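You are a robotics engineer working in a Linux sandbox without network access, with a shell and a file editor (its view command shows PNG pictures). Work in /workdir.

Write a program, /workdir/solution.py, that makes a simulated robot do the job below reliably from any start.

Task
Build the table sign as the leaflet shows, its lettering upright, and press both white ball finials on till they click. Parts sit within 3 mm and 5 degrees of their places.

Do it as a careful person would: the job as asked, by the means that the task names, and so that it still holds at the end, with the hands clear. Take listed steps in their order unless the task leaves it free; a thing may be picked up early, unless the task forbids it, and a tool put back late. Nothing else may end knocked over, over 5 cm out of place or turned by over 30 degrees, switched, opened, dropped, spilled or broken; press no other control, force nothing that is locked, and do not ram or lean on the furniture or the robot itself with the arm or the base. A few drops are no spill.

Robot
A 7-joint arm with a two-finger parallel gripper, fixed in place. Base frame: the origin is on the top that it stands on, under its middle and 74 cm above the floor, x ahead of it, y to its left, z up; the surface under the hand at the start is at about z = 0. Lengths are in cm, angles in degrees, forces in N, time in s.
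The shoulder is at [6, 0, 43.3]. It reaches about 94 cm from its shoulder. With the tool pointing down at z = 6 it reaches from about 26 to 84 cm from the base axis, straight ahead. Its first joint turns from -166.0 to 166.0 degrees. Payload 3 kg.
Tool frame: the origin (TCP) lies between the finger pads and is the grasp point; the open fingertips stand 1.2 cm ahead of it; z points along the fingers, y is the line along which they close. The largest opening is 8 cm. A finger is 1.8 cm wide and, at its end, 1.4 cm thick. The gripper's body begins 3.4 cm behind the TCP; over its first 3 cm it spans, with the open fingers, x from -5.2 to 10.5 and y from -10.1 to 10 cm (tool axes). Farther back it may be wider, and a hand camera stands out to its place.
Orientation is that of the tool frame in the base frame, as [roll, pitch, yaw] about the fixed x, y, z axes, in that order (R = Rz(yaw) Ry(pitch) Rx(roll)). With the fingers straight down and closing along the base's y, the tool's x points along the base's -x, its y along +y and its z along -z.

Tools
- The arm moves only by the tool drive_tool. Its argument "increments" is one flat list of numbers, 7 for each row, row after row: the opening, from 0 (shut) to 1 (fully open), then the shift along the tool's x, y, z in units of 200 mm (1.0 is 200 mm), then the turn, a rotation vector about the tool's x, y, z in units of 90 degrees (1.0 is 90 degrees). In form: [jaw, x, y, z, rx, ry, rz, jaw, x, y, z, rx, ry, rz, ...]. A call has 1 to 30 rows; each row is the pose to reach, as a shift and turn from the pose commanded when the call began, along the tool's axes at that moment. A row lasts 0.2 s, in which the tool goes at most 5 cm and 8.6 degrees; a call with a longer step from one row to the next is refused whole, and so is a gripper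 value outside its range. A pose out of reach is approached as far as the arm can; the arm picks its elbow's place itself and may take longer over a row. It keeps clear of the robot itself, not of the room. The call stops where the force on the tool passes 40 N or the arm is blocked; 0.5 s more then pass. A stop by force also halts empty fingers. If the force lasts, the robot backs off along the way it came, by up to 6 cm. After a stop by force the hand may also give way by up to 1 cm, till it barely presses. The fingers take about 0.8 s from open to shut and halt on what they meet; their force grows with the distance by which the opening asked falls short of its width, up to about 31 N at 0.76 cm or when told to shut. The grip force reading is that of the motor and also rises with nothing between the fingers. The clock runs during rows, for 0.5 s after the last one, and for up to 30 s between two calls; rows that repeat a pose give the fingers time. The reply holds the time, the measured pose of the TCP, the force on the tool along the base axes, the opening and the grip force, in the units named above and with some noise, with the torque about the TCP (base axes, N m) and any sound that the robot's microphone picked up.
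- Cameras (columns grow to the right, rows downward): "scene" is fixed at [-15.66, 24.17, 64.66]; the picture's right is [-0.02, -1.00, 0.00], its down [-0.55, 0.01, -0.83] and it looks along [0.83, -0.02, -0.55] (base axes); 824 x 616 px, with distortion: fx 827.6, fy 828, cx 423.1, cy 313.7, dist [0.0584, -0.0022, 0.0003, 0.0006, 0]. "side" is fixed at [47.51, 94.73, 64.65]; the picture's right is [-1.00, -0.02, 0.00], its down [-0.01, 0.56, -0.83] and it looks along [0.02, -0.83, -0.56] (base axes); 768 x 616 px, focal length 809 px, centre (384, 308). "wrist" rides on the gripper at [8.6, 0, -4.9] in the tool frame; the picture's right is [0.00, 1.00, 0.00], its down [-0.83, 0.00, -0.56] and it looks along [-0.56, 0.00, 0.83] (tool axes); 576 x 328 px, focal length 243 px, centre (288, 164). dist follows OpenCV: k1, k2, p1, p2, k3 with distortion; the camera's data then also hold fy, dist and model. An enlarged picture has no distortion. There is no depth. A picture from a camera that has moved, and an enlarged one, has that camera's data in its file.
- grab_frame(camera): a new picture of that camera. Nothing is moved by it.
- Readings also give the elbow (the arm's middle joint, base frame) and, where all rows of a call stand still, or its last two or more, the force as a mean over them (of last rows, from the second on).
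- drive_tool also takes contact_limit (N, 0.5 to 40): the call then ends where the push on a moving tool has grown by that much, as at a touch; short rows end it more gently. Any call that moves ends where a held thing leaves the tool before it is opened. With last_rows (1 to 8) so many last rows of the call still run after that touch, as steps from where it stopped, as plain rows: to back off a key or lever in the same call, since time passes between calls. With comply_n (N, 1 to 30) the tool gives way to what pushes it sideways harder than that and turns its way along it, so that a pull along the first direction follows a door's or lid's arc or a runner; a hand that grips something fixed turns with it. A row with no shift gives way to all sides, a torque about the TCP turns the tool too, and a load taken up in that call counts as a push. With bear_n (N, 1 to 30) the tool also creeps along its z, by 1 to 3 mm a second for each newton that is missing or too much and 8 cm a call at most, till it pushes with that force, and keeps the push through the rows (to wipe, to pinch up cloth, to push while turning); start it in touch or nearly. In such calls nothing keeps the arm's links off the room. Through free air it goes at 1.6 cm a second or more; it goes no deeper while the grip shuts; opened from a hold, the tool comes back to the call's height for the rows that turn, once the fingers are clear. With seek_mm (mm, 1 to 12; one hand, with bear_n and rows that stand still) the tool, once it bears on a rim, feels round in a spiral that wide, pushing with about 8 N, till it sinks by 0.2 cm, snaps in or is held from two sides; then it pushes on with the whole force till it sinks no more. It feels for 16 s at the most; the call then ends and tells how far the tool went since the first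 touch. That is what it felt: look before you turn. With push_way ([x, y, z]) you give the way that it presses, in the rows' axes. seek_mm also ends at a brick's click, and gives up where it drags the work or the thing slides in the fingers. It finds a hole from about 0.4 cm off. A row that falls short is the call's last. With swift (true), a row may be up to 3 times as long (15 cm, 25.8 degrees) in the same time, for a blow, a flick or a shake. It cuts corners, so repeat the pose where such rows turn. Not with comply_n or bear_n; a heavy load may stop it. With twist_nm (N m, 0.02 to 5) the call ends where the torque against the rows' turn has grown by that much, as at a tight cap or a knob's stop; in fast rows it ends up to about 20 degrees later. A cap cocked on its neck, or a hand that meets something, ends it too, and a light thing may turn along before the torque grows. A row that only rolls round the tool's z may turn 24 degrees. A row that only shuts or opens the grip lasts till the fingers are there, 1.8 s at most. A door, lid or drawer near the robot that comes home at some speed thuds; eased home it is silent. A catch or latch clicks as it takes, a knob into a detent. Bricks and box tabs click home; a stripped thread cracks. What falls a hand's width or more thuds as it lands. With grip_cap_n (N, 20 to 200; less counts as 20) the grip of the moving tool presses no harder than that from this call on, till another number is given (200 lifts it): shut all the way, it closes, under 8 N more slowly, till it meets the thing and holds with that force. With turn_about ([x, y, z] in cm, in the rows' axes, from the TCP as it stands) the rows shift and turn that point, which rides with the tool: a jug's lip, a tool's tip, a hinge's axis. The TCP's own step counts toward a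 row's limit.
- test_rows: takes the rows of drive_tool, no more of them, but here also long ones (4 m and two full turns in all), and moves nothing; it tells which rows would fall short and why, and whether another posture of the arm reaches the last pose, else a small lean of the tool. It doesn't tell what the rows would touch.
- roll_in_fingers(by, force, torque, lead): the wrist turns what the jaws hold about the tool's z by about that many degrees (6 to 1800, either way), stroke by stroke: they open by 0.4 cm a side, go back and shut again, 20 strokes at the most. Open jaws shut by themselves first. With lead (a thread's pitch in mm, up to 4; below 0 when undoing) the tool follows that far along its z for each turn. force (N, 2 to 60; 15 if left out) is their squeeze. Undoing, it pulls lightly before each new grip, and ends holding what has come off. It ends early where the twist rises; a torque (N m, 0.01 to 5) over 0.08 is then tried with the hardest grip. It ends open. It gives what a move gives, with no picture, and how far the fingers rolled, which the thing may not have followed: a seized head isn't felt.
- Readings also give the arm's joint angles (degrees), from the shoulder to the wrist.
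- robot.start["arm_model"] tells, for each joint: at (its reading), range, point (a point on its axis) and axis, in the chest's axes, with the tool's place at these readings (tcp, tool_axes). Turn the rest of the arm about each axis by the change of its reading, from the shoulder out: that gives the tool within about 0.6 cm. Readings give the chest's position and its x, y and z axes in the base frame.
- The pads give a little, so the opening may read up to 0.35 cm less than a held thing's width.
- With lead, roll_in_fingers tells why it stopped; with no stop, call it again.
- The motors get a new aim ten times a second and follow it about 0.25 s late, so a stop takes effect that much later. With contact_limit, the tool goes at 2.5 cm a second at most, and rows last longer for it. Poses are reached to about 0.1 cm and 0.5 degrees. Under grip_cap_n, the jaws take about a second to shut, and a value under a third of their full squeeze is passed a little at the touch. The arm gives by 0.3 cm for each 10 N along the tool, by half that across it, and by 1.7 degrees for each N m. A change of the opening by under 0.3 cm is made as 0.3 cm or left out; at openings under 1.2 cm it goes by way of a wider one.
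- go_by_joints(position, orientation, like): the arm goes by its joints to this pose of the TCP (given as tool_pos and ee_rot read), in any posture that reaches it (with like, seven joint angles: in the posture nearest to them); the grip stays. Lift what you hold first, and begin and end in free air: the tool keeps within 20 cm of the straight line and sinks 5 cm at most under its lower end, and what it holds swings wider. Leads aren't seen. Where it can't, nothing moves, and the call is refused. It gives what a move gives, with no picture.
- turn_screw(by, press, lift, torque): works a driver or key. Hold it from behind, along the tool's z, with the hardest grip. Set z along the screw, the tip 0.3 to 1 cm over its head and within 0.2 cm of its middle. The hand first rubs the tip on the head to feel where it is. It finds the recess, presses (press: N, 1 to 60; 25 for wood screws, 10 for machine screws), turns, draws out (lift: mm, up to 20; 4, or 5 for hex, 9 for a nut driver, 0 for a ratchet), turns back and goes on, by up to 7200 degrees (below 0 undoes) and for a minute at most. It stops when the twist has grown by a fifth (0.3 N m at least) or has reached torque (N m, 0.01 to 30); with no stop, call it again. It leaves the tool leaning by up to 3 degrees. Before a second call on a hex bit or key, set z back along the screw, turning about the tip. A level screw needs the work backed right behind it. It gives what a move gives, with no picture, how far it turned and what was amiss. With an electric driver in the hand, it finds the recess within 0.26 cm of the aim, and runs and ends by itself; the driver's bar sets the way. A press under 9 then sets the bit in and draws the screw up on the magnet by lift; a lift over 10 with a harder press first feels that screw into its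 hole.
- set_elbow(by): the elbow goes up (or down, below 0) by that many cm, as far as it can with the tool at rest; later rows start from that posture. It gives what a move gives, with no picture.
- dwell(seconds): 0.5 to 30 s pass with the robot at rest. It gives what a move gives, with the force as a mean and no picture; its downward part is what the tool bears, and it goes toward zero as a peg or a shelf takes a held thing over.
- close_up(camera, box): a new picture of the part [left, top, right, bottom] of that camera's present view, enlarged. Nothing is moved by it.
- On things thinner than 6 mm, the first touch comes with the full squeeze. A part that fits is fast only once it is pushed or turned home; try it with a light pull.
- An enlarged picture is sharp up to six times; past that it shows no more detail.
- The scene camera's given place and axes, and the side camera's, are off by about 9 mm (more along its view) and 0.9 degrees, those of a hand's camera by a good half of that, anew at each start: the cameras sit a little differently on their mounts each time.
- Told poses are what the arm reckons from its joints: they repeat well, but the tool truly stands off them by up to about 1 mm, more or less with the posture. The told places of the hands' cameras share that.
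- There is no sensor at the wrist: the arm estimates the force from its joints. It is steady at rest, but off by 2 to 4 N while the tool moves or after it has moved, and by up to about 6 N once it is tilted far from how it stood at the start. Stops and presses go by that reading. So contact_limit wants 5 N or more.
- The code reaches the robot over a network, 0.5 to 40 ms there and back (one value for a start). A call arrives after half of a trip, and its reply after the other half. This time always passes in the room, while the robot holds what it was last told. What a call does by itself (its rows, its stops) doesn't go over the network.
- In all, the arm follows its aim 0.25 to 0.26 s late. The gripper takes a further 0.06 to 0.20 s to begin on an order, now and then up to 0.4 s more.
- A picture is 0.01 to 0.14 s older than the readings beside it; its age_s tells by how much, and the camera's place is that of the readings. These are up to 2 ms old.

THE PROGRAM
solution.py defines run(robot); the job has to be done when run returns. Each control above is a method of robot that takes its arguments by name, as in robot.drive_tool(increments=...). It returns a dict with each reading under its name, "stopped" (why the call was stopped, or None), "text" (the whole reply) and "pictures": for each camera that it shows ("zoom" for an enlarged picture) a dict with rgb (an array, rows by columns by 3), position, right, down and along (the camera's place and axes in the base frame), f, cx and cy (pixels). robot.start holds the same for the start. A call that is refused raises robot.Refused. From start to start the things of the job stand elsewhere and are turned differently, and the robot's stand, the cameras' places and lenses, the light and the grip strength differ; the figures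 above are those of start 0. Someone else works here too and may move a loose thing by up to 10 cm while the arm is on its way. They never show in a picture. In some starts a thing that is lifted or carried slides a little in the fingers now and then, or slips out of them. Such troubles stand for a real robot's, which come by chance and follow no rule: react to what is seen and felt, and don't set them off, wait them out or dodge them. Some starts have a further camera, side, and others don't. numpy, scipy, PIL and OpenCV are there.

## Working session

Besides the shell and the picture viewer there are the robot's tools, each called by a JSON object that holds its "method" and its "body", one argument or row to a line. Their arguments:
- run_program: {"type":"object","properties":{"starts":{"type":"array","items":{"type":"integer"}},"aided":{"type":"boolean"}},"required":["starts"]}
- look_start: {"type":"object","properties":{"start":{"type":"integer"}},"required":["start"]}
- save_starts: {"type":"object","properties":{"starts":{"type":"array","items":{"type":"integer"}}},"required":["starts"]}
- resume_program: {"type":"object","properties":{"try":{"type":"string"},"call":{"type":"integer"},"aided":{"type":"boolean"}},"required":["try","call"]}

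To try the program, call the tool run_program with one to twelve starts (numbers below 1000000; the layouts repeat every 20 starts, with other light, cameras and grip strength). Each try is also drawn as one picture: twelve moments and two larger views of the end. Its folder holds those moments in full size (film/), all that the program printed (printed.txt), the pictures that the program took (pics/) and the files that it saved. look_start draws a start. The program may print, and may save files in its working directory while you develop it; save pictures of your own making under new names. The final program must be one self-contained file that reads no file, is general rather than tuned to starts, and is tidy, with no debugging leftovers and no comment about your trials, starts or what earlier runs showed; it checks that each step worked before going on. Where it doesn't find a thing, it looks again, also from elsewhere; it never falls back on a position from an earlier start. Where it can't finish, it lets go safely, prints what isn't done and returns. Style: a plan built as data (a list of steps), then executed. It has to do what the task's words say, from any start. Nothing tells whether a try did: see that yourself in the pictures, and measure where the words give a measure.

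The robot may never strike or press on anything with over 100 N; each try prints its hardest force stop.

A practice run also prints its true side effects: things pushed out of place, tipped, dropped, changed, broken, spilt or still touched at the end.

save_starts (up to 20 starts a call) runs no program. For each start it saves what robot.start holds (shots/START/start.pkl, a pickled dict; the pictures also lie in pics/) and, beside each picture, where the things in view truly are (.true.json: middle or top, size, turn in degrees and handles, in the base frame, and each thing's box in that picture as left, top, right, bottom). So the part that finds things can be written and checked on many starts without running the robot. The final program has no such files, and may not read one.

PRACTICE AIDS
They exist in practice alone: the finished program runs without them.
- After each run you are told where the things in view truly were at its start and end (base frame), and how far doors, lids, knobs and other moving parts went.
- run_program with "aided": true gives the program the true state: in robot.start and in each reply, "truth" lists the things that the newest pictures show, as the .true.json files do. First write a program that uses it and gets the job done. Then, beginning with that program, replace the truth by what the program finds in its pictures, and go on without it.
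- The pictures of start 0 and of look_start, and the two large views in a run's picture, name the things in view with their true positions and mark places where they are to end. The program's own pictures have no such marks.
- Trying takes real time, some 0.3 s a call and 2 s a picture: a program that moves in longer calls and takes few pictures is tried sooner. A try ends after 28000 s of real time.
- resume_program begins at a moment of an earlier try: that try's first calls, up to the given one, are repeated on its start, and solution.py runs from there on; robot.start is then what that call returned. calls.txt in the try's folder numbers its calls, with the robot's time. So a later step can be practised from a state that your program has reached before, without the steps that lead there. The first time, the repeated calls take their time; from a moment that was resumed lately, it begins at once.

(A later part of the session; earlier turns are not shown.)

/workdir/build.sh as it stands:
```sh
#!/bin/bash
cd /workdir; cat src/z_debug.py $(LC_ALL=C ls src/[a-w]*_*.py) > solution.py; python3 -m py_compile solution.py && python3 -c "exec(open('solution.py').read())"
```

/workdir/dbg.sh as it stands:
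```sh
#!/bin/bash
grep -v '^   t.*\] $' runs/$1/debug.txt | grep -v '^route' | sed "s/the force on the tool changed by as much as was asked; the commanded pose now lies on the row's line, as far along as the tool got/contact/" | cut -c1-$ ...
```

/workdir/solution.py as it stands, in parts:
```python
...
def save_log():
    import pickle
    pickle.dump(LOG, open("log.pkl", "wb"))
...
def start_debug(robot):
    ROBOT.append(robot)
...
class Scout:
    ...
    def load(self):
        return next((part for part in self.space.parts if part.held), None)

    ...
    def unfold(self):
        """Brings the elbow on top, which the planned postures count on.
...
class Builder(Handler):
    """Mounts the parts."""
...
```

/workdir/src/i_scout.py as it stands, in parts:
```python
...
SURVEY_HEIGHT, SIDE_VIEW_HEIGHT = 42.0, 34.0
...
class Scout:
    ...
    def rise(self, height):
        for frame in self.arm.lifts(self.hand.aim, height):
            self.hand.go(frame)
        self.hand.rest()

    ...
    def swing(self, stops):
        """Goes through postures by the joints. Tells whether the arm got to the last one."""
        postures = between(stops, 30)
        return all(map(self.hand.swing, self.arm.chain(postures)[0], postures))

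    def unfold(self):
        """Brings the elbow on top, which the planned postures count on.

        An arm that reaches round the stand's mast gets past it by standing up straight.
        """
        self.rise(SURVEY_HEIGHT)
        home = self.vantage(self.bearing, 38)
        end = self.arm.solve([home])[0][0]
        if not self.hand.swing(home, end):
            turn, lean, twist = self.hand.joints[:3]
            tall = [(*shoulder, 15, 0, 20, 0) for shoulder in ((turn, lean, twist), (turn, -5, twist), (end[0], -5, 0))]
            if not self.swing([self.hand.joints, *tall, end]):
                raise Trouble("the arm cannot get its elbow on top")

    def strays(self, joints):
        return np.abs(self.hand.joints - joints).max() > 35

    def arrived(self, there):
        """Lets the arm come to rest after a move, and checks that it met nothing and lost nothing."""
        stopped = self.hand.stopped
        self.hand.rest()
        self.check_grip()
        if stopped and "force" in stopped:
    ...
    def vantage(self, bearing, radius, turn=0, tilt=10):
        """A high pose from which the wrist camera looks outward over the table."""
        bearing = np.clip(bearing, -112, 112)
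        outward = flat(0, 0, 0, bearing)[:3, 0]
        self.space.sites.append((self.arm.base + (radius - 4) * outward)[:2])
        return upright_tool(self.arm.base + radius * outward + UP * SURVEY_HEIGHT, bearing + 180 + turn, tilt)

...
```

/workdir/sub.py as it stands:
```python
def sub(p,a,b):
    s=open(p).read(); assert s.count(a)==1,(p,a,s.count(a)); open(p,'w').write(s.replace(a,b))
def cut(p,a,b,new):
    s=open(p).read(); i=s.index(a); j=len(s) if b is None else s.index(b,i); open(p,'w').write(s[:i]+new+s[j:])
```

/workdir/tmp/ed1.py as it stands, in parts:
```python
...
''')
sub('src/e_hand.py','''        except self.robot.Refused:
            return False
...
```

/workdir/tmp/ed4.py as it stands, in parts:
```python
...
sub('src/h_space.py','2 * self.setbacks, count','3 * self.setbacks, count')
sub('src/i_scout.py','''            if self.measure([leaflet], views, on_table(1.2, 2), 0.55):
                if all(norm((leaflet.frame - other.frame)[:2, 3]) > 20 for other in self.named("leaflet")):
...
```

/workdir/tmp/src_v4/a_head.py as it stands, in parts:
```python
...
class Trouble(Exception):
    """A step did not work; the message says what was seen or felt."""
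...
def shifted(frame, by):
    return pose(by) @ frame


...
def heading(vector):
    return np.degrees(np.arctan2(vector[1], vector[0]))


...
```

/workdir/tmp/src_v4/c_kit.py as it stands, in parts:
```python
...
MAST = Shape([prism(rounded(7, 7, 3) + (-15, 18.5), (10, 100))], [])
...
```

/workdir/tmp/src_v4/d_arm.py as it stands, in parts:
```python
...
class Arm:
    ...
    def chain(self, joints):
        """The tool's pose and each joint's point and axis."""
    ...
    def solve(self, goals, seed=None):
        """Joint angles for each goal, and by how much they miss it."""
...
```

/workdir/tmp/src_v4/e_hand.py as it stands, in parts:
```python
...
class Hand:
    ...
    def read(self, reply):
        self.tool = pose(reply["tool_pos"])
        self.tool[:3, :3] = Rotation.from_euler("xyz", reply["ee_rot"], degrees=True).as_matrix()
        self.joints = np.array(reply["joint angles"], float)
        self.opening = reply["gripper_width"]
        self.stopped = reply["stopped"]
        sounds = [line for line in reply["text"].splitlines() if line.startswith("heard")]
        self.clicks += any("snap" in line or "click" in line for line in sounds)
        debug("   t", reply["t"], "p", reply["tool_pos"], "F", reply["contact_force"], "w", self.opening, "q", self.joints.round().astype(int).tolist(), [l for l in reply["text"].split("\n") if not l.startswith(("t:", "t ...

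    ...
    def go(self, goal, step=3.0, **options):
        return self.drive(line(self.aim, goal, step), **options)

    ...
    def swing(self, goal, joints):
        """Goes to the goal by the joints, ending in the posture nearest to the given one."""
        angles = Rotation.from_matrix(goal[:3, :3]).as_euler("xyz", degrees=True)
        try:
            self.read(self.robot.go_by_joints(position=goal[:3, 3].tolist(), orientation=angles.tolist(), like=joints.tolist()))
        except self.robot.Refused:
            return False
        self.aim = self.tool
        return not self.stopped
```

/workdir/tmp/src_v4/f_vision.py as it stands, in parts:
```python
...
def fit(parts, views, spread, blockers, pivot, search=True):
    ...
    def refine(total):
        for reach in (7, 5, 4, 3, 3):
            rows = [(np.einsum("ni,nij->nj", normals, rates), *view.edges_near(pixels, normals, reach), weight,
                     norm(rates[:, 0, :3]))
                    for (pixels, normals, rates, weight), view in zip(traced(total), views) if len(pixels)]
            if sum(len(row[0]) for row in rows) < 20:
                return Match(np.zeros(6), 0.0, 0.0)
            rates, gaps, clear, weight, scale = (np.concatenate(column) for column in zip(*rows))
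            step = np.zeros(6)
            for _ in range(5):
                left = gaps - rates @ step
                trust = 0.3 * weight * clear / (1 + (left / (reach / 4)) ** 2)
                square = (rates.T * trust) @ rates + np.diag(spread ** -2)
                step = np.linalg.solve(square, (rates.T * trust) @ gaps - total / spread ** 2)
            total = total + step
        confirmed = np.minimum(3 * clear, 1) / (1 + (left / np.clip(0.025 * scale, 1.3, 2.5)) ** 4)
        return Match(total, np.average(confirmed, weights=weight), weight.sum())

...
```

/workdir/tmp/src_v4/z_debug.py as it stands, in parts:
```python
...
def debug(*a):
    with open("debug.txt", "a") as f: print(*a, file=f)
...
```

View /workdir/tmp/m.png

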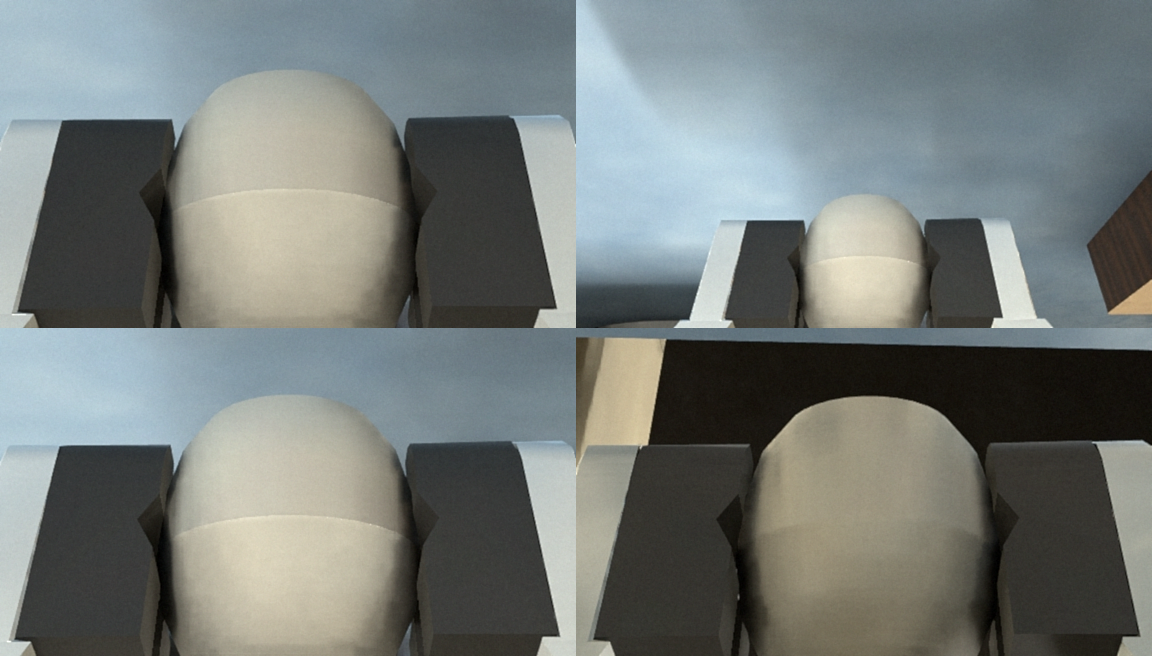

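```bash
cd /workdir; ./dbg.sh 028_start203 170 | awk '/n18 L72/{f=1} f' | head -30; grep -h "finial'\] held" runs/028_*/debug.txt runs/021_*/debug.txt | awk '{print $(NF-1)}' | sort | uniq -c | sort -k2.2n | awk '{printf "%s:%s ",$2,$1}'
```

```text
fit ['finial'] held q 0.83 [ 0.09  0.01 -0.07] [-0.   0.2 -0. ] -> ([30.2, 71.18, 20.13], [-0.2, -1.6, -176.5]) n18 L72
TRUTH 
fit ['foot', 'post', 'post', 'board', 'finial']  q 0.96 [ 0.01  0.06 -0.  ] [-0.  -0.  -0.4] -> ([30.62, 64.45, 0.04], [0.0, 0.0, 93.2]) n200 L73
TRUTH 
fit ['finial'] held q 0.75 [ 0.07  0.   -0.05] [-0.   0.2  0. ] -> ([30.21, 71.56, 17.26], [-0.3, -0.3, -176.4]) n18 L74
TRUTH 
fit ['foot', 'post', 'post', 'board', 'finial']  q 0.94 [ 0.01  0.01 -0.  ] [-0. -0. -0.] -> ([30.62, 64.45, 0.03], [0.0, 0.0, 93.1]) n201 L75
TRUTH 
fit ['post']  q 0.89 [ 0.04 -0.01 -0.01] [-0.   0.  -0.8] -> ([30.32, 71.14, 1.35], [0.0, 0.0, 92.3]) n110 L76
lower to 1.6 free True left [0.   0.04 1.63] [ 0.   0.3 -0.1]
lower to 1.25 free True left [-0.01  0.01  1.24] [ 0.   0.3 -0.1]
   t 372.8 p [30.28, 71.48, 16.67] F [0.9, 0.0, 3.4] w 2.21 q [74, 52, -4, 84, 12, 34, -30] ["stopped in row 7: contact"]
lower to -0.8 free False left [-0.02  0.08  0.04] [ 0.   0.3 -0.1]
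   t 376.6 p [30.36, 71.58, 16.24] F [-0.9, 1.2, 19.8] w 2.21 q [74, 52, -4, 84, 12, 33, -30] ['heard: snap']
lower to -1.4625134187250524 free True left [ 0.07  0.2  -0.39] [-0.6  0.5  0. ]
fit ['finial']  q 0.92 [0.   0.05 0.03] [ 0.  0. -0.] -> ([30.31, 71.69, 14.98], [-0.0, -0.0, -177.7]) n53 L77
TRUTH 
===== have the second finial click home 
===== check the finished sign 
fit ['foot']  q 0.77 [ 0.02 -0.03 -0.01] [ 0.  -0.1 -0.1] -> ([30.64, 64.43, 0.03], [-0.1, -0.1, 93.0]) n328 L80
fit ['post']  q 0.87 [ 0.04 -0.01  0.02] [0.  0.  0.7] -> ([31.03, 57.86, 1.38], [-0.0, 0.0, -86.5]) n543 L80
fit ['post']  q 0.83 [-0.12 -0.09  0.1 ] [-0.   0.2 -0.2] -> ([30.21, 71.05, 1.45], [0.1, 0.2, 92.1]) n466 L80
fit ['board']  q 0.81 [-0.06 -0.06 -0.1 ] [ 0.2  0.  -0. ] -> ([30.63, 64.43, 9.15], [0.2, -0.1, 93.0]) n782 L80
fit ['finial']  q 0.76 [-0.05 -0.12  0.03] [-0.  -0.1  0. ] -> ([30.26, 71.57, 15.01], [0.1, -0.0, -177.7]) n167 L80
fit ['finial']  q 0.70 [-0.01 -0.08 -0.  ] [ 0.  -0.1  0. ] -> ([31.04, 57.3, 14.98], [0.0, -0.1, 2.8]) n171 L80
===== end 
n0:1 n24:1 n35:1 n18:2 n19:2 n22:2 n23:2 n32:2 n34:3 n39:6 n37:7 n44:7 n40:8 n43:8 n38:9 n41:10 n36:12 n42:13 
```

```bash
cd /workdir; sed -i 's/for row in rows) < 20:/for row in rows) < 10:/' src/f_vision.py; ./build.sh; python3 -c "import solution"
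```

```text
(no output)
```

{"method": "run_program", "body": {
  "starts": [212,213,214,215,216,217,218,219,231,222,225,228]
}}

```text
start 212: the program ran to its end; ended at 438 s after 300 calls; force stops 0; side effects: none; picture: runs/029_start212/film.png
truly, at the start (base frame, cm): terrazzo sign foot middle [8.1, 58.8, 1.6], turned 175.0 degrees; grooved post middle [15.3, 72.5, 8.0], turned 0.0 degrees; grooved post middle [21.7, 72.5, 8.0], turned 0.0 degrees; treats chalkboard middle [27.5, 37.0, 7.2], turned -90.0 degrees; white ball finial middle [38.3, 27.7, 1.1], turned -143.0 degrees; white ball finial middle [28.4, 64.8, 1.1], turned -31.0 degrees; leaflet middle [49.4, -6.0, 13.3], turned -90.0 degrees; pink letter block middle [20.3, 14.0, 1.5], turned -90.0 degrees; leaflet middle [49.5, 60.7, 13.3], turned -94.0 degrees; red letter block middle [20.7, 8.0, 1.5], turned 90.0 degrees
truly, at the end (base frame, cm): terrazzo sign foot middle [8.1, 58.8, 1.6], turned 175.0 degrees; grooved post middle [14.8, 58.3, 8.7], turned -4.0 degrees; grooved post middle [1.5, 59.4, 8.7], turned 176.0 degrees; treats chalkboard middle [8.2, 58.8, 9.2], turned 176.0 degrees; white ball finial middle [15.3, 58.3, 16.1], turned -172.0 degrees; white ball finial middle [1.0, 59.4, 16.1], turned -36.0 degrees; leaflet middle [49.5, 60.7, 13.3], turned -94.0 degrees
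The sign is built.

start 213: the program ran to its end; ended at 420 s after 293 calls; force stops 0; side effects: none; picture: runs/029_start213/film.png
truly, at the start (base frame, cm): terrazzo sign foot middle [20.3, 46.2, 1.6], turned 81.0 degrees; grooved post middle [15.3, 72.5, 8.0], turned 0.0 degrees; grooved post middle [21.7, 72.5, 8.0], turned 0.0 degrees; treats chalkboard middle [27.5, 37.0, 7.2], turned -90.0 degrees; white ball finial middle [21.3, 67.1, 1.1], turned 154.0 degrees; white ball finial middle [6.2, 55.1, 1.1], turned -136.0 degrees; pink letter block middle [20.3, 14.0, 1.5], turned -90.0 degrees; yellow letter block middle [13.5, 14.5, 1.5], turned 0.0 degrees; leaflet middle [44.6, 70.3, 13.3], turned -80.0 degrees; red letter block middle [20.7, 8.0, 1.5], turned 90.0 degrees; purple letter block middle [14.0, 8.2, 1.5], turned -90.0 degrees
truly, at the end (base frame, cm): terrazzo sign foot middle [20.3, 46.2, 1.6], turned 81.0 degrees; grooved post middle [19.3, 39.6, 8.7], turned -99.0 degrees; grooved post middle [21.3, 52.8, 8.7], turned 81.0 degrees; treats chalkboard middle [20.3, 46.2, 9.2], turned 81.0 degrees; white ball finial middle [21.4, 53.3, 16.1], turned 149.0 degrees; white ball finial middle [19.2, 39.1, 16.1], turned -175.0 degrees
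The sign is built.

start 214: the program ran to its end; ended at 62 s after 80 calls; force stops 0; side effects: none; picture: runs/029_start214/film.png
truly, at the start (base frame, cm): terrazzo sign foot middle [13.2, 44.3, 1.6], turned -160.0 degrees; grooved post middle [15.3, 77.5, 8.0], turned 0.0 degrees; grooved post middle [21.7, 77.5, 8.0], turned 0.0 degrees; treats chalkboard middle [27.5, 42.0, 7.2], turned -90.0 degrees; white ball finial middle [10.3, 80.2, 1.1], turned -124.0 degrees; white ball finial middle [1.4, 54.8, 1.1], turned 15.0 degrees; yellow letter block middle [13.5, 19.5, 1.5], turned 0.0 degrees; purple letter block middle [14.0, 13.2, 1.5], turned -90.0 degrees; pink letter block middle [20.3, 19.0, 1.5], turned -90.0 degrees
truly, at the end (base frame, cm): terrazzo sign foot middle [13.2, 44.3, 1.6], turned -160.0 degrees; grooved post middle [15.3, 77.5, 8.0], turned 0.0 degrees; grooved post middle [21.7, 77.5, 8.0], turned 0.0 degrees; treats chalkboard middle [27.5, 42.0, 7.2], turned -90.0 degrees; white ball finial middle [10.3, 80.2, 1.1], turned -124.0 degrees; white ball finial middle [1.4, 54.8, 1.1], turned 15.0 degrees
Setback while trying to find the foot, the posts and the board: the arm cannot get its elbow on top.
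Setback while trying to find the foot, the posts and the board: the arm cannot get its elbow on top.
Setback while trying to find the foot, the posts and the board: the arm cannot get its elbow on top.
Setback while trying to find the foot, the posts and the board: the arm cannot get its elbow on top.
Setback while trying to find the foot, the posts and the board: the arm cannot get its elbow on top.
Setback while trying to find the foot, the posts and the board: the arm cannot get its elbow on top.
Setback while trying to find the foot, the posts and the board: the arm cannot get its elbow on top.
Setback while trying to find the foot, the posts and the board: the arm cannot get its elbow on top.
Setback while trying to find the foot, the posts and the board: the arm cannot get its elbow on top.
Setback while trying to find the foot, the posts and the board: the arm cannot get its elbow on top.
Not done: find the foot, the posts and the board; find the finials; keep the finials within reach; stand the first post in the foot; stand the second post in the foot; slide the board down the grooves; put the first finial on; have the first finial click home; put the second finial on; have the second finial click home; check the finished sign.

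start 215: the program ran to its end; ended at 673 s after 414 calls; force stops 0; side effects: none; picture: runs/029_start215/film.png
truly, at the start (base frame, cm): terrazzo sign foot middle [14.0, 46.7, 1.6], turned 175.0 degrees; grooved post middle [15.3, 62.5, 8.0], turned 0.0 degrees; grooved post middle [21.7, 62.5, 8.0], turned 0.0 degrees; treats chalkboard middle [27.5, 27.0, 7.2], turned -90.0 degrees; white ball finial middle [29.1, 47.8, 1.1], turned 19.0 degrees; white ball finial middle [-0.6, 45.0, 1.1], turned -21.0 degrees
truly, at the end (base frame, cm): terrazzo sign foot middle [14.0, 46.7, 1.6], turned 175.0 degrees; grooved post middle [7.4, 47.2, 8.7], turned 177.0 degrees; grooved post middle [20.7, 46.2, 8.7], turned -4.0 degrees; treats chalkboard middle [14.1, 46.7, 9.2], turned 175.0 degrees; white ball finial middle [6.9, 47.2, 16.1], turned -4.0 degrees; white ball finial middle [21.2, 46.1, 16.1], turned -156.0 degrees; leaflet middle [47.0, 50.4, 13.3], turned -98.0 degrees
Setback while trying to put the second finial on: the foot is not where it was seen.
Setback while trying to put the second finial on: the finial is not where it was seen.
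The sign is built.

start 216: the program ran to its end; ended at 410 s after 292 calls; force stops 0; side effects: none; picture: runs/029_start216/film.png
truly, at the start (base frame, cm): terrazzo sign foot middle [25.0, 56.7, 1.6], turned -158.0 degrees; grooved post middle [15.3, 72.5, 8.0], turned 0.0 degrees; grooved post middle [21.7, 72.5, 8.0], turned 0.0 degrees; treats chalkboard middle [27.5, 37.0, 7.2], turned -90.0 degrees; white ball finial middle [4.5, 61.0, 1.1], turned 61.0 degrees; white ball finial middle [10.1, 46.5, 1.1], turned -44.0 degrees; leaflet middle [49.5, 65.5, 13.3], turned -94.0 degrees
truly, at the end (base frame, cm): terrazzo sign foot middle [25.0, 56.7, 1.6], turned -158.0 degrees; grooved post middle [31.2, 59.1, 8.7], turned 22.0 degrees; grooved post middle [18.8, 54.2, 8.7], turned -158.0 degrees; treats chalkboard middle [25.0, 56.7, 9.2], turned -158.0 degrees; white ball finial middle [31.7, 59.3, 16.1], turned 83.0 degrees; white ball finial middle [18.3, 54.0, 16.1], turned -113.0 degrees; leaflet middle [49.5, 65.5, 13.3], turned -94.0 degrees
The sign is built.

start 217: the program ran to its end; ended at 480 s after 339 calls; force stops 0; side effects: none; picture: runs/029_start217/film.png
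truly, at the start (base frame, cm): terrazzo sign foot middle [3.2, 58.8, 1.6], turned 86.0 degrees; grooved post middle [15.3, 72.5, 8.0], turned 0.0 degrees; grooved post middle [21.7, 72.5, 8.0], turned 0.0 degrees; treats chalkboard middle [27.5, 37.0, 7.2], turned -90.0 degrees; white ball finial middle [19.7, 40.2, 1.1], turned 32.0 degrees; white ball finial middle [13.5, 56.0, 1.1], turned 158.0 degrees
truly, at the end (base frame, cm): terrazzo sign foot middle [3.2, 58.8, 1.6], turned 86.0 degrees; grooved post middle [3.7, 65.4, 8.7], turned 85.0 degrees; grooved post middle [2.7, 52.1, 8.7], turned -95.0 degrees; treats chalkboard middle [3.2, 58.8, 9.2], turned -94.0 degrees; white ball finial middle [2.7, 51.6, 16.1], turned -4.0 degrees; white ball finial middle [3.7, 65.9, 16.1], turned -153.0 degrees
Setback while trying to stand the second post in the foot: the post's groove faces the other way.
The sign is built.

start 218: the program ran to its end; ended at 435 s after 290 calls; force stops 0; side effects: none; picture: runs/029_start218/film.png
truly, at the start (base frame, cm): terrazzo sign foot middle [14.0, 51.0, 1.6], turned 19.0 degrees; grooved post middle [15.3, 67.5, 8.0], turned 0.0 degrees; grooved post middle [21.7, 67.5, 8.0], turned 0.0 degrees; treats chalkboard middle [27.5, 32.0, 7.2], turned -90.0 degrees; white ball finial middle [16.7, 37.9, 1.1], turned -175.0 degrees; white ball finial middle [21.1, 38.6, 1.1], turned 81.0 degrees; leaflet middle [39.5, 69.9, 13.3], turned -82.0 degrees
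truly, at the end (base frame, cm): terrazzo sign foot middle [14.0, 51.0, 1.6], turned 19.0 degrees; grooved post middle [20.3, 53.2, 8.7], turned 20.0 degrees; grooved post middle [7.7, 48.8, 8.7], turned -161.0 degrees; treats chalkboard middle [14.1, 51.0, 9.2], turned -161.0 degrees; white ball finial middle [7.2, 48.7, 16.1], turned -160.0 degrees; white ball finial middle [20.8, 53.4, 16.1], turned -55.0 degrees; leaflet middle [39.5, 69.9, 13.3], turned -82.0 degrees
The sign is built.

start 219: the program ran to its end; ended at 436 s after 308 calls; force stops 0; side effects: none; picture: runs/029_start219/film.png
truly, at the start (base frame, cm): terrazzo sign foot middle [9.6, 42.2, 1.6], turned -58.0 degrees; grooved post middle [15.3, 67.5, 8.0], turned 0.0 degrees; grooved post middle [21.7, 67.5, 8.0], turned 0.0 degrees; treats chalkboard middle [27.5, 32.0, 7.2], turned -90.0 degrees; white ball finial middle [32.4, 57.4, 1.1], turned -10.0 degrees; white ball finial middle [24.0, 36.3, 1.1], turned -76.0 degrees; leaflet middle [49.4, 51.7, 13.3], turned -90.0 degrees
truly, at the end (base frame, cm): terrazzo sign foot middle [9.6, 42.2, 1.6], turned -58.0 degrees; grooved post middle [13.0, 36.5, 8.7], turned -59.0 degrees; grooved post middle [6.1, 47.8, 8.7], turned 122.0 degrees; treats chalkboard middle [9.5, 42.2, 9.2], turned -59.0 degrees; white ball finial middle [5.8, 48.3, 16.1], turned 109.0 degrees; white ball finial middle [13.3, 36.1, 16.1], turned 15.0 degrees; yellow letter block middle [13.5, 9.5, 1.5], turned 0.0 degrees; pink letter block middle [20.3, 9.0, 1.5], turned -90.0 degrees; leaflet middle [49.4, 51.7, 13.3], turned -90.0 degrees
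The sign is built.

start 231: the program ran to its end; ended at 493 s after 346 calls; force stops 0; side effects: none; picture: runs/029_start231/film.png
truly, at the start (base frame, cm): terrazzo sign foot middle [2.3, 70.7, 1.6], turned 115.0 degrees; grooved post middle [15.3, 72.5, 8.0], turned 0.0 degrees; grooved post middle [21.7, 72.5, 8.0], turned 0.0 degrees; treats chalkboard middle [27.5, 37.0, 7.2], turned -90.0 degrees; white ball finial middle [36.6, 38.2, 1.1], turned -58.0 degrees; white ball finial middle [6.1, 44.2, 1.1], turned -39.0 degrees; leaflet middle [48.8, 70.0, 13.3], turned -89.0 degrees; pink letter block middle [20.3, 14.0, 1.5], turned -90.0 degrees
truly, at the end (base frame, cm): terrazzo sign foot middle [2.3, 70.7, 1.6], turned 115.0 degrees; grooved post middle [5.2, 64.7, 8.7], turned -66.0 degrees; grooved post middle [-0.5, 76.8, 8.7], turned 116.0 degrees; treats chalkboard middle [2.3, 70.8, 9.2], turned -65.0 degrees; white ball finial middle [-0.7, 77.2, 16.1], turned -152.0 degrees; white ball finial middle [5.4, 64.3, 16.1], turned -18.0 degrees
The sign is built.

start 222: the program ran to its end; ended at 1032 s after 656 calls; force stops 3, the hardest at 40 N; side effects: none; picture: runs/029_start222/film.png
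truly, at the start (base frame, cm): terrazzo sign foot middle [42.1, -17.1, 1.6], turned -22.0 degrees; grooved post middle [57.5, -20.3, 8.0], turned -90.0 degrees; grooved post middle [57.5, -26.7, 8.0], turned -90.0 degrees; treats chalkboard middle [22.0, -32.5, 7.2], turned -180.0 degrees; white ball finial middle [10.9, -29.5, 1.1], turned 143.0 degrees; white ball finial middle [26.5, -10.5, 1.1], turned 149.0 degrees
truly, at the end (base frame, cm): terrazzo sign foot middle [42.1, -17.1, 1.6], turned -22.0 degrees; grooved post middle [35.9, -14.5, 8.7], turned 158.0 degrees; grooved post middle [48.2, -19.6, 8.7], turned -22.0 degrees; treats chalkboard middle [42.1, -17.1, 9.2], turned 158.0 degrees; white ball finial middle [35.5, -14.4, 16.1], turned -129.0 degrees; white ball finial middle [26.5, -10.5, 1.1], turned 149.0 degrees
Setback while trying to put the first finial on: the finial is not in the fingers.
Setback while trying to put the second finial on: there is no free way for the arm.
Setback while trying to put the second finial on: there is no free way for the arm.
Setback while trying to put the second finial on: there is no free way for the arm.
Setback while trying to put the second finial on: there is no free way for the arm.
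Setback while trying to put the second finial on: there is no free way for the arm.
Setback while trying to put the second finial on: the arm met something on its way.
Setback while trying to put the second finial on: the arm met something on its way.
Setback while trying to put the second finial on: there is no free way for the arm.
Setback while trying to put the second finial on: there is no free way for the arm.
Setback while trying to put the second finial on: the arm met something on its way.
Not done: put the second finial on; have the second finial click home; check the finished sign.

start 225: the program ran to its end; ended at 1217 s after 768 calls; force stops 0; side effects: none; picture: runs/029_start225/film.png
truly, at the start (base frame, cm): terrazzo sign foot middle [15.5, 56.9, 1.6], turned -144.0 degrees; grooved post middle [20.3, 77.5, 8.0], turned 0.0 degrees; grooved post middle [26.7, 77.5, 8.0], turned 0.0 degrees; treats chalkboard middle [32.5, 42.0, 7.2], turned -90.0 degrees; white ball finial middle [19.1, 69.6, 1.1], turned 70.0 degrees; white ball finial middle [24.7, 30.8, 1.1], turned -38.0 degrees; yellow letter block middle [18.5, 19.5, 1.5], turned 0.0 degrees; pink letter block middle [25.3, 19.0, 1.5], turned -90.0 degrees; purple letter block middle [19.0, 13.2, 1.5], turned -90.0 degrees; red letter block middle [25.7, 13.0, 1.5], turned 90.0 degrees
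truly, at the end (base frame, cm): terrazzo sign foot middle [15.5, 56.9, 1.6], turned -144.0 degrees; grooved post middle [20.9, 60.9, 8.7], turned 38.0 degrees; grooved post middle [10.2, 52.9, 8.7], turned -143.0 degrees; treats chalkboard middle [15.6, 56.9, 9.2], turned -144.0 degrees; white ball finial middle [21.3, 61.2, 16.1], turned 118.0 degrees; white ball finial middle [9.8, 52.6, 16.1], turned -54.0 degrees; leaflet middle [50.9, 74.6, 13.3], turned -79.0 degrees
Setback while trying to stand the first post in the foot: the post does not come up.
Setback while trying to stand the first post in the foot: the hand has no room to move the post.
Setback while trying to stand the first post in the foot: the hand has no room to move the post.
Setback while trying to stand the first post in the foot: the hand has no room to move the post.
Setback while trying to stand the first post in the foot: the post is not in the fingers.
Setback while trying to stand the first post in the foot: the post is not in the fingers.
The sign is built.

start 228: the program ran to its end; ended at 532 s after 369 calls; force stops 0; side effects: none; picture: runs/029_start228/film.png
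truly, at the start (base frame, cm): terrazzo sign foot middle [35.6, 17.5, 1.6], turned 82.0 degrees; grooved post middle [51.5, 29.8, 8.0], turned -45.0 degrees; grooved post middle [56.0, 25.3, 8.0], turned -45.0 degrees; treats chalkboard middle [35.0, -3.9, 7.2], turned -135.0 degrees; white ball finial middle [34.1, -11.5, 1.1], turned -89.0 degrees; white ball finial middle [27.2, -1.5, 1.1], turned -21.0 degrees; leaflet middle [65.9, 10.0, 13.3], turned -149.0 degrees
truly, at the end (base frame, cm): terrazzo sign foot middle [35.6, 17.5, 1.6], turned 82.0 degrees; grooved post middle [34.6, 10.9, 8.7], turned -98.0 degrees; grooved post middle [36.6, 24.1, 8.7], turned 82.0 degrees; treats chalkboard middle [35.6, 17.4, 9.2], turned -99.0 degrees; white ball finial middle [34.5, 10.4, 16.1], turned 21.0 degrees; white ball finial middle [36.7, 24.6, 16.1], turned 40.0 degrees; leaflet middle [65.9, 10.0, 13.3], turned -149.0 degrees
Setback while trying to put the second finial on: the finial is not where it was seen.
The sign is built.
```

```bash
cd /workdir; head -14 runs/029_start214/debug.txt | cut -c1-260; head -14 runs/029_start214/calls.txt | cut -c1-200; python3 - <<'EOF'
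import pickle,glob
for d in sorted(glob.glob('/workdir/runs/02[89]_start*')):
    print(d[-3:], open(d+'/debug.txt').readline().strip()[:120] )
EOF
```

```text
   t 0.0 p [-8.29, 32.55, 30.5] F [0.0, 0.0, 0.0] w 8.01 q [50, -51, 69, 158, 56, 61, 74] 
spot foot ([14.41, 40.41, 0.0], [0.0, 0.0, 20.0]) 0.71
   t 2.7 p [-8.33, 32.48, 34.58] F [0.1, 0.2, 0.5] w 8.01 q [51, -56, 63, 156, 52, 69, 74] 
   t 3.6 p [-8.29, 32.46, 38.54] F [-0.6, 0.2, 0.2] w 8.01 q [52, -58, 57, 153, 47, 75, 75] 
   t 4.5 p [-8.35, 32.52, 42.01] F [-0.1, 0.0, 0.1] w 8.01 q [52, -59, 53, 150, 44, 79, 76] 
   t 5.6 p [-8.34, 32.52, 41.96] F [-0.2, 0.1, 0.1] w 8.01 q [52, -58, 53, 150, 44, 79, 76] 
TROUBLE the arm cannot get its elbow on top  
   t 6.4 p [-8.32, 32.5, 43.08] F [-0.3, -0.5, -0.8] w 8.01 q [50, -60, 52, 148, 44, 82, 75] 
   t 7.1 p [-8.27, 32.5, 44.13] F [-1.5, -1.2, -0.1] w 8.01 q [50, -60, 51, 147, 43, 83, 75] 
   t 7.8 p [-8.31, 32.51, 45.05] F [-0.4, -0.1, 0.4] w 8.01 q [50, -60, 50, 146, 42, 84, 76] 
   t 8.8 p [-8.3, 32.49, 45.02] F [-0.4, 0.0, 0.4] w 8.01 q [50, -60, 50, 146, 42, 84, 76] 
spot foot ([14.41, 40.41, 0.0], [0.0, 0.0, 20.0]) 0.71
   t 11.6 p [-8.3, 32.49, 45.02] F [-0.5, 0.0, 0.5] w 8.01 q [50, -60, 50, 146, 42, 84, 76] 
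TROUBLE the arm cannot get its elbow on top  
1 0.1 s grab_frame
2 2.7 s drive_tool
3 3.6 s drive_tool
4 4.5 s drive_tool
5 5.6 s dwell
6 6.4 s drive_tool
7 7.1 s drive_tool
8 7.8 s drive_tool
9 8.8 s dwell
10 8.9 s grab_frame
11 11.6 s dwell
12 12.4 s drive_tool
13 13.1 s drive_tool
14 13.8 s drive_tool
200 t 0.0 p [48.39, 17.66, 30.76] F [0.0, 0.0, 0.0] w 8.0 q [20, -4, 2, 144, 0, 40, 22]
201 t 0.0 p [52.44, 12.4, 35.51] F [0.0, 0.0, 0.0] w 8.01 q [13, -6, 2, 137, 0, 48, 15]
202 t 0.0 p [44.71, -14.1, 24.91] F [0.0, 0.0, 0.0] w 8.0 q [-20, -3, 0, 154, 0, 29, -20]
203 t 0.0 p [31.04, 31.78, 27.77] F [0.0, 0.0, 0.0] w 7.99 q [50, -9, 2, 155, 1, 34, 51]
204 t 0.0 p [49.12, 26.82, 25.01] F [0.0, 0.0, 0.0] w 8.0 q [31, 10, 1, 136, 0, 34, 32]
205 t 0.0 p [45.63, 29.28, 32.74] F [0.0, 0.0, 0.0] w 8.01 q [36, -1, 0, 136, 0, 44, 36]
206 t 0.0 p [6.58, 44.71, 34.7] F [0.0, 0.0, 0.0] w 8.01 q [64, -12, 25, 144, 7, 47, 84]
207 t 0.0 p [9.81, -38.16, 31.53] F [0.0, 0.0, 0.0] w 8.0 q [-84, -18, -1, 157, 0, 41, -84]
208 t 0.0 p [27.06, 29.36, 35.36] F [0.0, 0.0, 0.0] w 8.01 q [52, -27, 3, 158, 2, 49, 53]
209 t 0.0 p [34.03, 41.93, 35.6] F [0.0, 0.0, 0.0] w 7.99 q [55, -2, 1, 133, 0, 49, 56]
210 t 0.0 p [4.13, 46.04, 29.74] F [0.0, 0.0, 0.0] w 8.01 q [73, -3, 20, 144, 1, 38, 91]
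211 t 0.0 p [-8.47, 41.92, 27.86] F [0.0, 0.0, 0.0] w 8.0 q [80, -3, 29, 148, 3, 35, 107]
212 t 0.0 p [47.03, 25.88, 30.59] F [0.0, 0.0, 0.0] w 8.01 q [31, 0, 1, 139, 0, 41, 32]
213 t 0.0 p [20.46, 43.97, 25.42] F [0.0, 0.0, 0.0] w 8.01 q [72, 4, 0, 144, 0, 32, 72]
214 t 0.0 p [-8.29, 32.55, 30.5] F [0.0, 0.0, 0.0] w 8.01 q [50, -51, 69, 158, 56, 61, 74]
215 t 0.0 p [1.0, 51.73, 30.2] F [0.0, 0.0, 0.0] w 8.0 q [105, 6, -10, 132, 2, 42, 94]
216 t 0.0 p [43.98, 34.61, 34.83] F [0.0, 0.0, 0.0] w 7.99 q [42, 0, 0, 131, 0, 48, 42]
217 t 0.0 p [-4.67, 40.97, 33.35] F [0.0, 0.0, 0.0] w 7.99 q [59, -18, 46, 148, 19, 46, 91]
218 t 0.0 p [16.16, 50.33, 30.98] F [0.0, 0.0, 0.0] w 8.01 q [77, 4, 2, 133, 0, 43, 79]
219 t 0.0 p [43.58, 35.12, 34.49] F [0.0, 0.0, 0.0] w 8.0 q [43, 1, 0, 131, 0, 48, 43]
222 t 0.0 p [53.45, 13.48, 24.87] F [0.0, 0.0, 0.0] w 8.0 q [16, 8, 0, 139, 0, 33, 16]
225 t 0.0 p [16.49, 41.43, 26.94] F [0.0, 0.0, 0.0] w 8.01 q [73, -4, 3, 151, 0, 33, 76]
228 t 0.0 p [44.51, 14.51, 25.88] F [0.0, 0.0, 0.0] w 7.99 q [17, -4, 4, 154, 0, 30, 20]
231 t 0.0 p [20.35, 46.08, 32.74] F [0.0, 0.0, 0.0] w 8.0 q [72, -3, 1, 138, 0, 44, 73]
```

View /workdir/runs/029_start214/film.png

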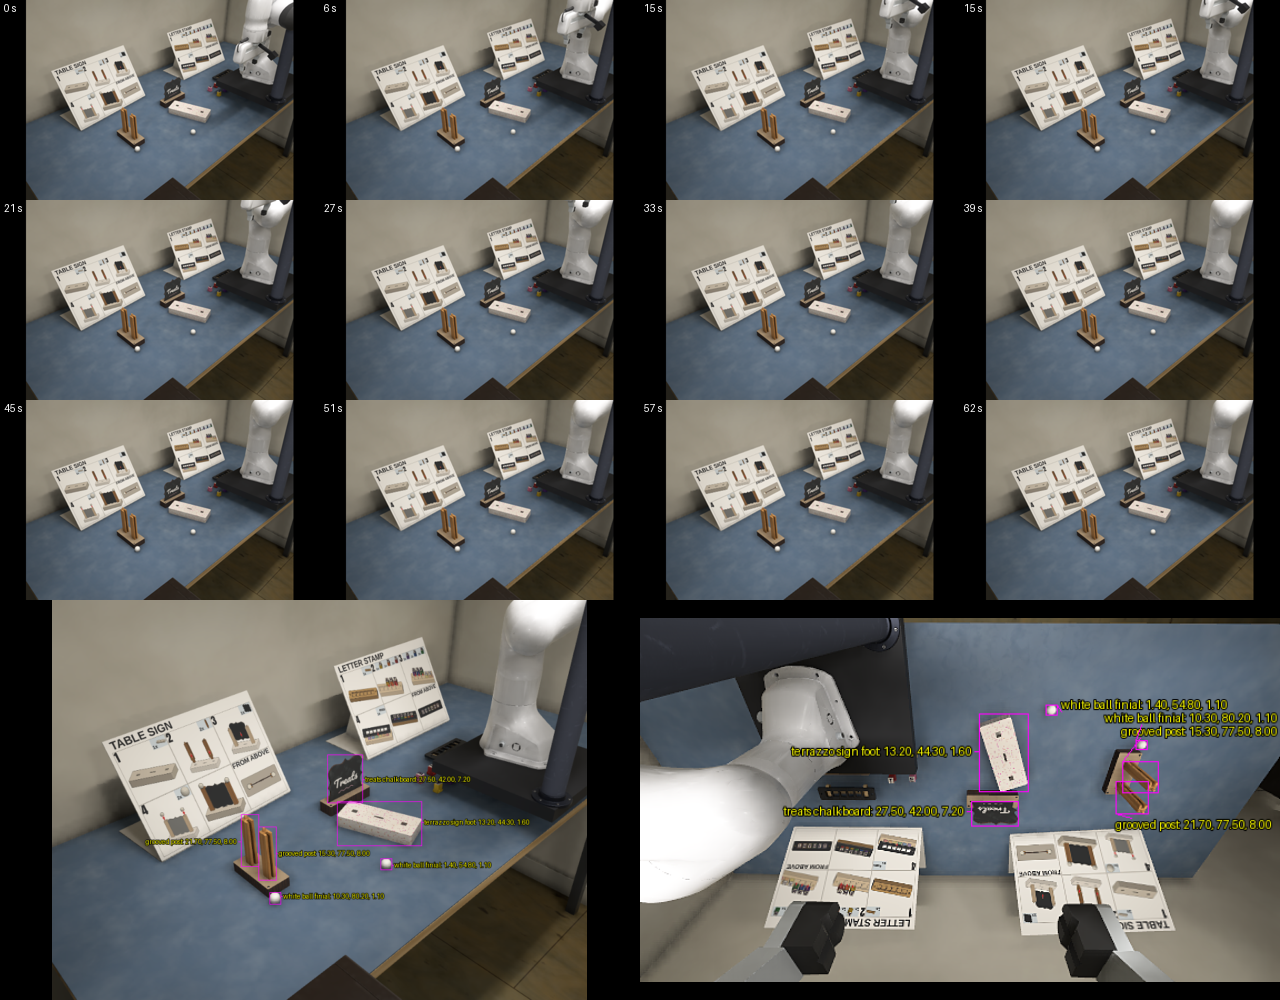

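```bash
cd /workdir; python3 - <<'EOF'
import pickle,glob
from sub import sub
sub('src/e_hand.py','''        except self.robot.Refused:
            return False''','''        except self.robot.Refused as why:
            debug("REFUSED", goal[:3, 3].round(), joints.round(), why)  # DEBUG
            return False''')
for d in sorted(glob.glob('shots/*/start.pkl'),key=lambda s:int(s.split('/')[1])):
    s=pickle.load(open(d,'rb')); q=s['joint angles']
    if abs(q[2])>25 or abs(q[4])>30: print(d.split('/')[1], s['tool_pos'], s['ee_rot'], [round(a) for a in q], s['elbow'])
print(len(glob.glob('shots/*')))
EOF
./build.sh; cat >> solution.py <<'EOF'

def run(robot):
    start_debug(robot)
    b = Builder(robot)
    b.bearing = 78
    try: b.unfold()
    except Trouble as t: debug(t)
    save_log()
EOF
```

```text
0 [53.35, -6.07, 34.32] [-180.0, 0.0, -180.0] [27, -6, -34, 139, -5, 46, -4] [11.1, -2.6, 75.5]
5 [-7.2, 40.43, 30.39] [-180.0, 0.0, 179.9] [64, -13, 46, 150, 14, 40, 98] [0.11, 1.5, 75.4]
12 [3.86, 47.92, 34.9] [180.0, 0.0, 179.9] [61, -6, 31, 138, 4, 48, 89] [4.02, 5.3, 75.51]
14 [-24.34, 50.39, 35.69] [180.0, 0.0, 179.9] [11, -50, 95, 111, 53, 73, 88] [-19.7, 3.19, 63.1]
15 [-18.69, 41.1, 29.03] [180.0, 0.0, 180.0] [34, 55, 91, 135, -63, 66, -196] [22.8, 21.11, 61.7]
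19 [1.57, 46.65, 33.49] [-179.9, 0.0, 179.9] [54, -8, 42, 141, 7, 45, 90] [2.7, 4.79, 75.4]
20
```

{"method": "run_program", "body": {
  "starts": [214],
  "aided": true
}}

```text
start 214: the program ran to its end; ended at 4 s after 6 calls; force stops 0; side effects: none; picture: runs/030_start214/film.png
truly, at the start (base frame, cm): terrazzo sign foot middle [13.2, 44.3, 1.6], turned -160.0 degrees; grooved post middle [15.3, 77.5, 8.0], turned 0.0 degrees; grooved post middle [21.7, 77.5, 8.0], turned 0.0 degrees; treats chalkboard middle [27.5, 42.0, 7.2], turned -90.0 degrees; white ball finial middle [10.3, 80.2, 1.1], turned -124.0 degrees; white ball finial middle [1.4, 54.8, 1.1], turned 15.0 degrees; yellow letter block middle [13.5, 19.5, 1.5], turned 0.0 degrees; purple letter block middle [14.0, 13.2, 1.5], turned -90.0 degrees; pink letter block middle [20.3, 19.0, 1.5], turned -90.0 degrees
truly, at the end (base frame, cm): terrazzo sign foot middle [13.2, 44.3, 1.6], turned -160.0 degrees; grooved post middle [15.3, 77.5, 8.0], turned 0.0 degrees; grooved post middle [21.7, 77.5, 8.0], turned 0.0 degrees; treats chalkboard middle [27.5, 42.0, 7.2], turned -90.0 degrees; white ball finial middle [10.3, 80.2, 1.1], turned -124.0 degrees; white ball finial middle [1.4, 54.8, 1.1], turned 15.0 degrees
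```

{"method": "save_starts", "body": {
  "starts": [314,334,354,374,394,306,326,346,310,330,350,311,331,351,315,335,317,337,357,307]
}}

```text
shots/314: start.pkl, pics/000_scene.true.json, pics/000_wrist.true.json, pics/000_side.true.json
shots/334: start.pkl, pics/000_scene.true.json, pics/000_wrist.true.json, pics/000_side.true.json
shots/354: start.pkl, pics/000_scene.true.json, pics/000_wrist.true.json, pics/000_side.true.json
shots/374: start.pkl, pics/000_scene.true.json, pics/000_wrist.true.json, pics/000_side.true.json
shots/394: start.pkl, pics/000_scene.true.json, pics/000_wrist.true.json, pics/000_side.true.json
shots/306: start.pkl, pics/000_scene.true.json, pics/000_wrist.true.json, pics/000_side.true.json
shots/326: start.pkl, pics/000_scene.true.json, pics/000_wrist.true.json, pics/000_side.true.json
shots/346: start.pkl, pics/000_scene.true.json, pics/000_wrist.true.json, pics/000_side.true.json
shots/310: start.pkl, pics/000_scene.true.json, pics/000_wrist.true.json, pics/000_side.true.json
shots/330: start.pkl, pics/000_scene.true.json, pics/000_wrist.true.json, pics/000_side.true.json
shots/350: start.pkl, pics/000_scene.true.json, pics/000_wrist.true.json, pics/000_side.true.json
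shots/311: start.pkl, pics/000_scene.true.json, pics/000_wrist.true.json, pics/000_side.true.json
shots/331: start.pkl, pics/000_scene.true.json, pics/000_wrist.true.json, pics/000_side.true.json
shots/351: start.pkl, pics/000_scene.true.json, pics/000_wrist.true.json, pics/000_side.true.json
shots/315: start.pkl, pics/000_scene.true.json, pics/000_wrist.true.json, pics/000_side.true.json
shots/335: start.pkl, pics/000_scene.true.json, pics/000_wrist.true.json, pics/000_side.true.json
shots/317: start.pkl, pics/000_scene.true.json, pics/000_wrist.true.json, pics/000_side.true.json
shots/337: start.pkl, pics/000_scene.true.json, pics/000_wrist.true.json, pics/000_side.true.json
shots/357: start.pkl, pics/000_scene.true.json, pics/000_wrist.true.json, pics/000_side.true.json
shots/307: start.pkl, pics/000_scene.true.json, pics/000_wrist.true.json, pics/000_side.true.json
```

```bash
cd /workdir; cat runs/030_start214/debug.txt | cut -c1-420; cat > tmp/q.py <<'EOF'
import pickle,glob
for d in sorted(glob.glob('shots/*/start.pkl'),key=lambda s:int(s.split('/')[1])):
    s=pickle.load(open(d,'rb')); q=s['joint angles']
    if (abs(q[2])>25 or abs(q[4])>30) and int(d.split('/')[1])>=20: print(d.split('/')[1], s['tool_pos'], [round(a) for a in q], s['elbow'])
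EOF
python3 tmp/q.py
```

```text
   t 0.0 p [-8.29, 32.55, 30.5] F [0.0, 0.0, 0.0] w 8.01 q [50, -51, 69, 158, 56, 61, 74] 
   t 1.0 p [-8.3, 32.48, 34.58] F [-0.3, 0.1, -0.7] w 8.01 q [51, -56, 63, 156, 52, 69, 74] 
   t 1.9 p [-8.32, 32.53, 38.61] F [-1.1, -0.9, 0.5] w 8.01 q [52, -58, 57, 153, 47, 75, 75] 
   t 2.8 p [-8.3, 32.51, 42.03] F [0.3, -0.3, 0.0] w 8.01 q [52, -59, 53, 150, 44, 79, 76] 
   t 3.9 p [-8.3, 32.52, 42.01] F [0.1, -0.3, -0.3] w 8.01 q [52, -58, 53, 150, 44, 79, 76] 
REFUSED [14. 37. 42.] [ 78. -23.   0. 142.   0.  70.   0.] it found no way there; nothing moved
REFUSED [-22.  40.  63.] [ 52. -58.  53. 123.  35.  67.  61.] it found no way there; nothing moved
the arm cannot get its elbow on top
310 [-0.02, 38.86, 27.6] [55, -14, 47, 156, 18, 35, 86] [-0.3, 1.5, 75.29]
334 [-10.51, 45.32, 35.63] [62, -8, 48, 137, 8, 49, 104] [1.11, 3.8, 75.41]
337 [-9.23, 32.34, 28.39] [49, -48, 74, 158, 58, 58, 74] [-14.5, -11.51, 66.01]
394 [4.24, 42.7, 28.65] [59, -8, 34, 150, 7, 36, 87] [3.41, 4.6, 75.52]
```

```bash
cd /workdir; cat > tmp/ed5.py <<'EOF'
from sub import *
cut('src/i_scout.py','''    def unfold(self):''','''    def strays(''','''    def unfold(self):
        """Brings the elbow on top, which the planned postures count on.

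        An arm that reaches round the stand's mast gets past it by standing up straight; one close beside it moves off first.
        """
        hand = self.hand
        self.rise(SURVEY_HEIGHT)
        home = self.vantage(self.bearing, 38)
        end = self.arm.solve([home])[0][0]
        if hand.swing(home, end):
            return
        links = self.arm.chain(hand.joints[None])[1][0] - MAST.middle
        if np.unwrap(heading(links.T), period=360)[-1] < -150:
            turn, lean, twist = hand.joints[:3]
            tall = [(*shoulder, 15, 0, 20, 0) for shoulder in ((turn, lean, twist), (turn, -5, twist), (end[0], -5, 0))]
            self.swing([hand.joints, *tall, end])
        else:
            hand.go(shifted(hand.aim, (home - hand.aim)[:3, 3]))
        if not hand.swing(home, end):
            raise Trouble("the arm cannot get its elbow on top")

''')
EOF
PYTHONPATH=. python3 tmp/ed5.py; python3 -c "import numpy; print(numpy.__version__)"
```

```text
2.3.5
```

{"method": "save_starts", "body": {
  "starts": [414,434,454,474,494,415,435,455,475,495,417,437,457,477,497,405,425,445,465,485]
}}

```text
shots/414: start.pkl, pics/000_scene.true.json, pics/000_wrist.true.json, pics/000_side.true.json
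shots/434: start.pkl, pics/000_scene.true.json, pics/000_wrist.true.json, pics/000_side.true.json
shots/454: start.pkl, pics/000_scene.true.json, pics/000_wrist.true.json, pics/000_side.true.json
shots/474: start.pkl, pics/000_scene.true.json, pics/000_wrist.true.json, pics/000_side.true.json
shots/494: start.pkl, pics/000_scene.true.json, pics/000_wrist.true.json, pics/000_side.true.json
shots/415: start.pkl, pics/000_scene.true.json, pics/000_wrist.true.json, pics/000_side.true.json
shots/435: start.pkl, pics/000_scene.true.json, pics/000_wrist.true.json, pics/000_side.true.json
shots/455: start.pkl, pics/000_scene.true.json, pics/000_wrist.true.json, pics/000_side.true.json
shots/475: start.pkl, pics/000_scene.true.json, pics/000_wrist.true.json, pics/000_side.true.json
shots/495: start.pkl, pics/000_scene.true.json, pics/000_wrist.true.json, pics/000_side.true.json
shots/417: start.pkl, pics/000_scene.true.json, pics/000_wrist.true.json, pics/000_side.true.json
shots/437: start.pkl, pics/000_scene.true.json, pics/000_wrist.true.json, pics/000_side.true.json
shots/457: start.pkl, pics/000_scene.true.json, pics/000_wrist.true.json, pics/000_side.true.json
shots/477: start.pkl, pics/000_scene.true.json, pics/000_wrist.true.json, pics/000_side.true.json
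shots/497: start.pkl, pics/000_scene.true.json, pics/000_wrist.true.json, pics/000_side.true.json
shots/405: start.pkl, pics/000_scene.true.json, pics/000_wrist.true.json, pics/000_side.true.json
shots/425: start.pkl, pics/000_scene.true.json, pics/000_wrist.true.json, pics/000_side.true.json
shots/445: start.pkl, pics/000_scene.true.json, pics/000_wrist.true.json, pics/000_side.true.json
shots/465: start.pkl, pics/000_scene.true.json, pics/000_wrist.true.json, pics/000_side.true.json
shots/485: start.pkl, pics/000_scene.true.json, pics/000_wrist.true.json, pics/000_side.true.json
```

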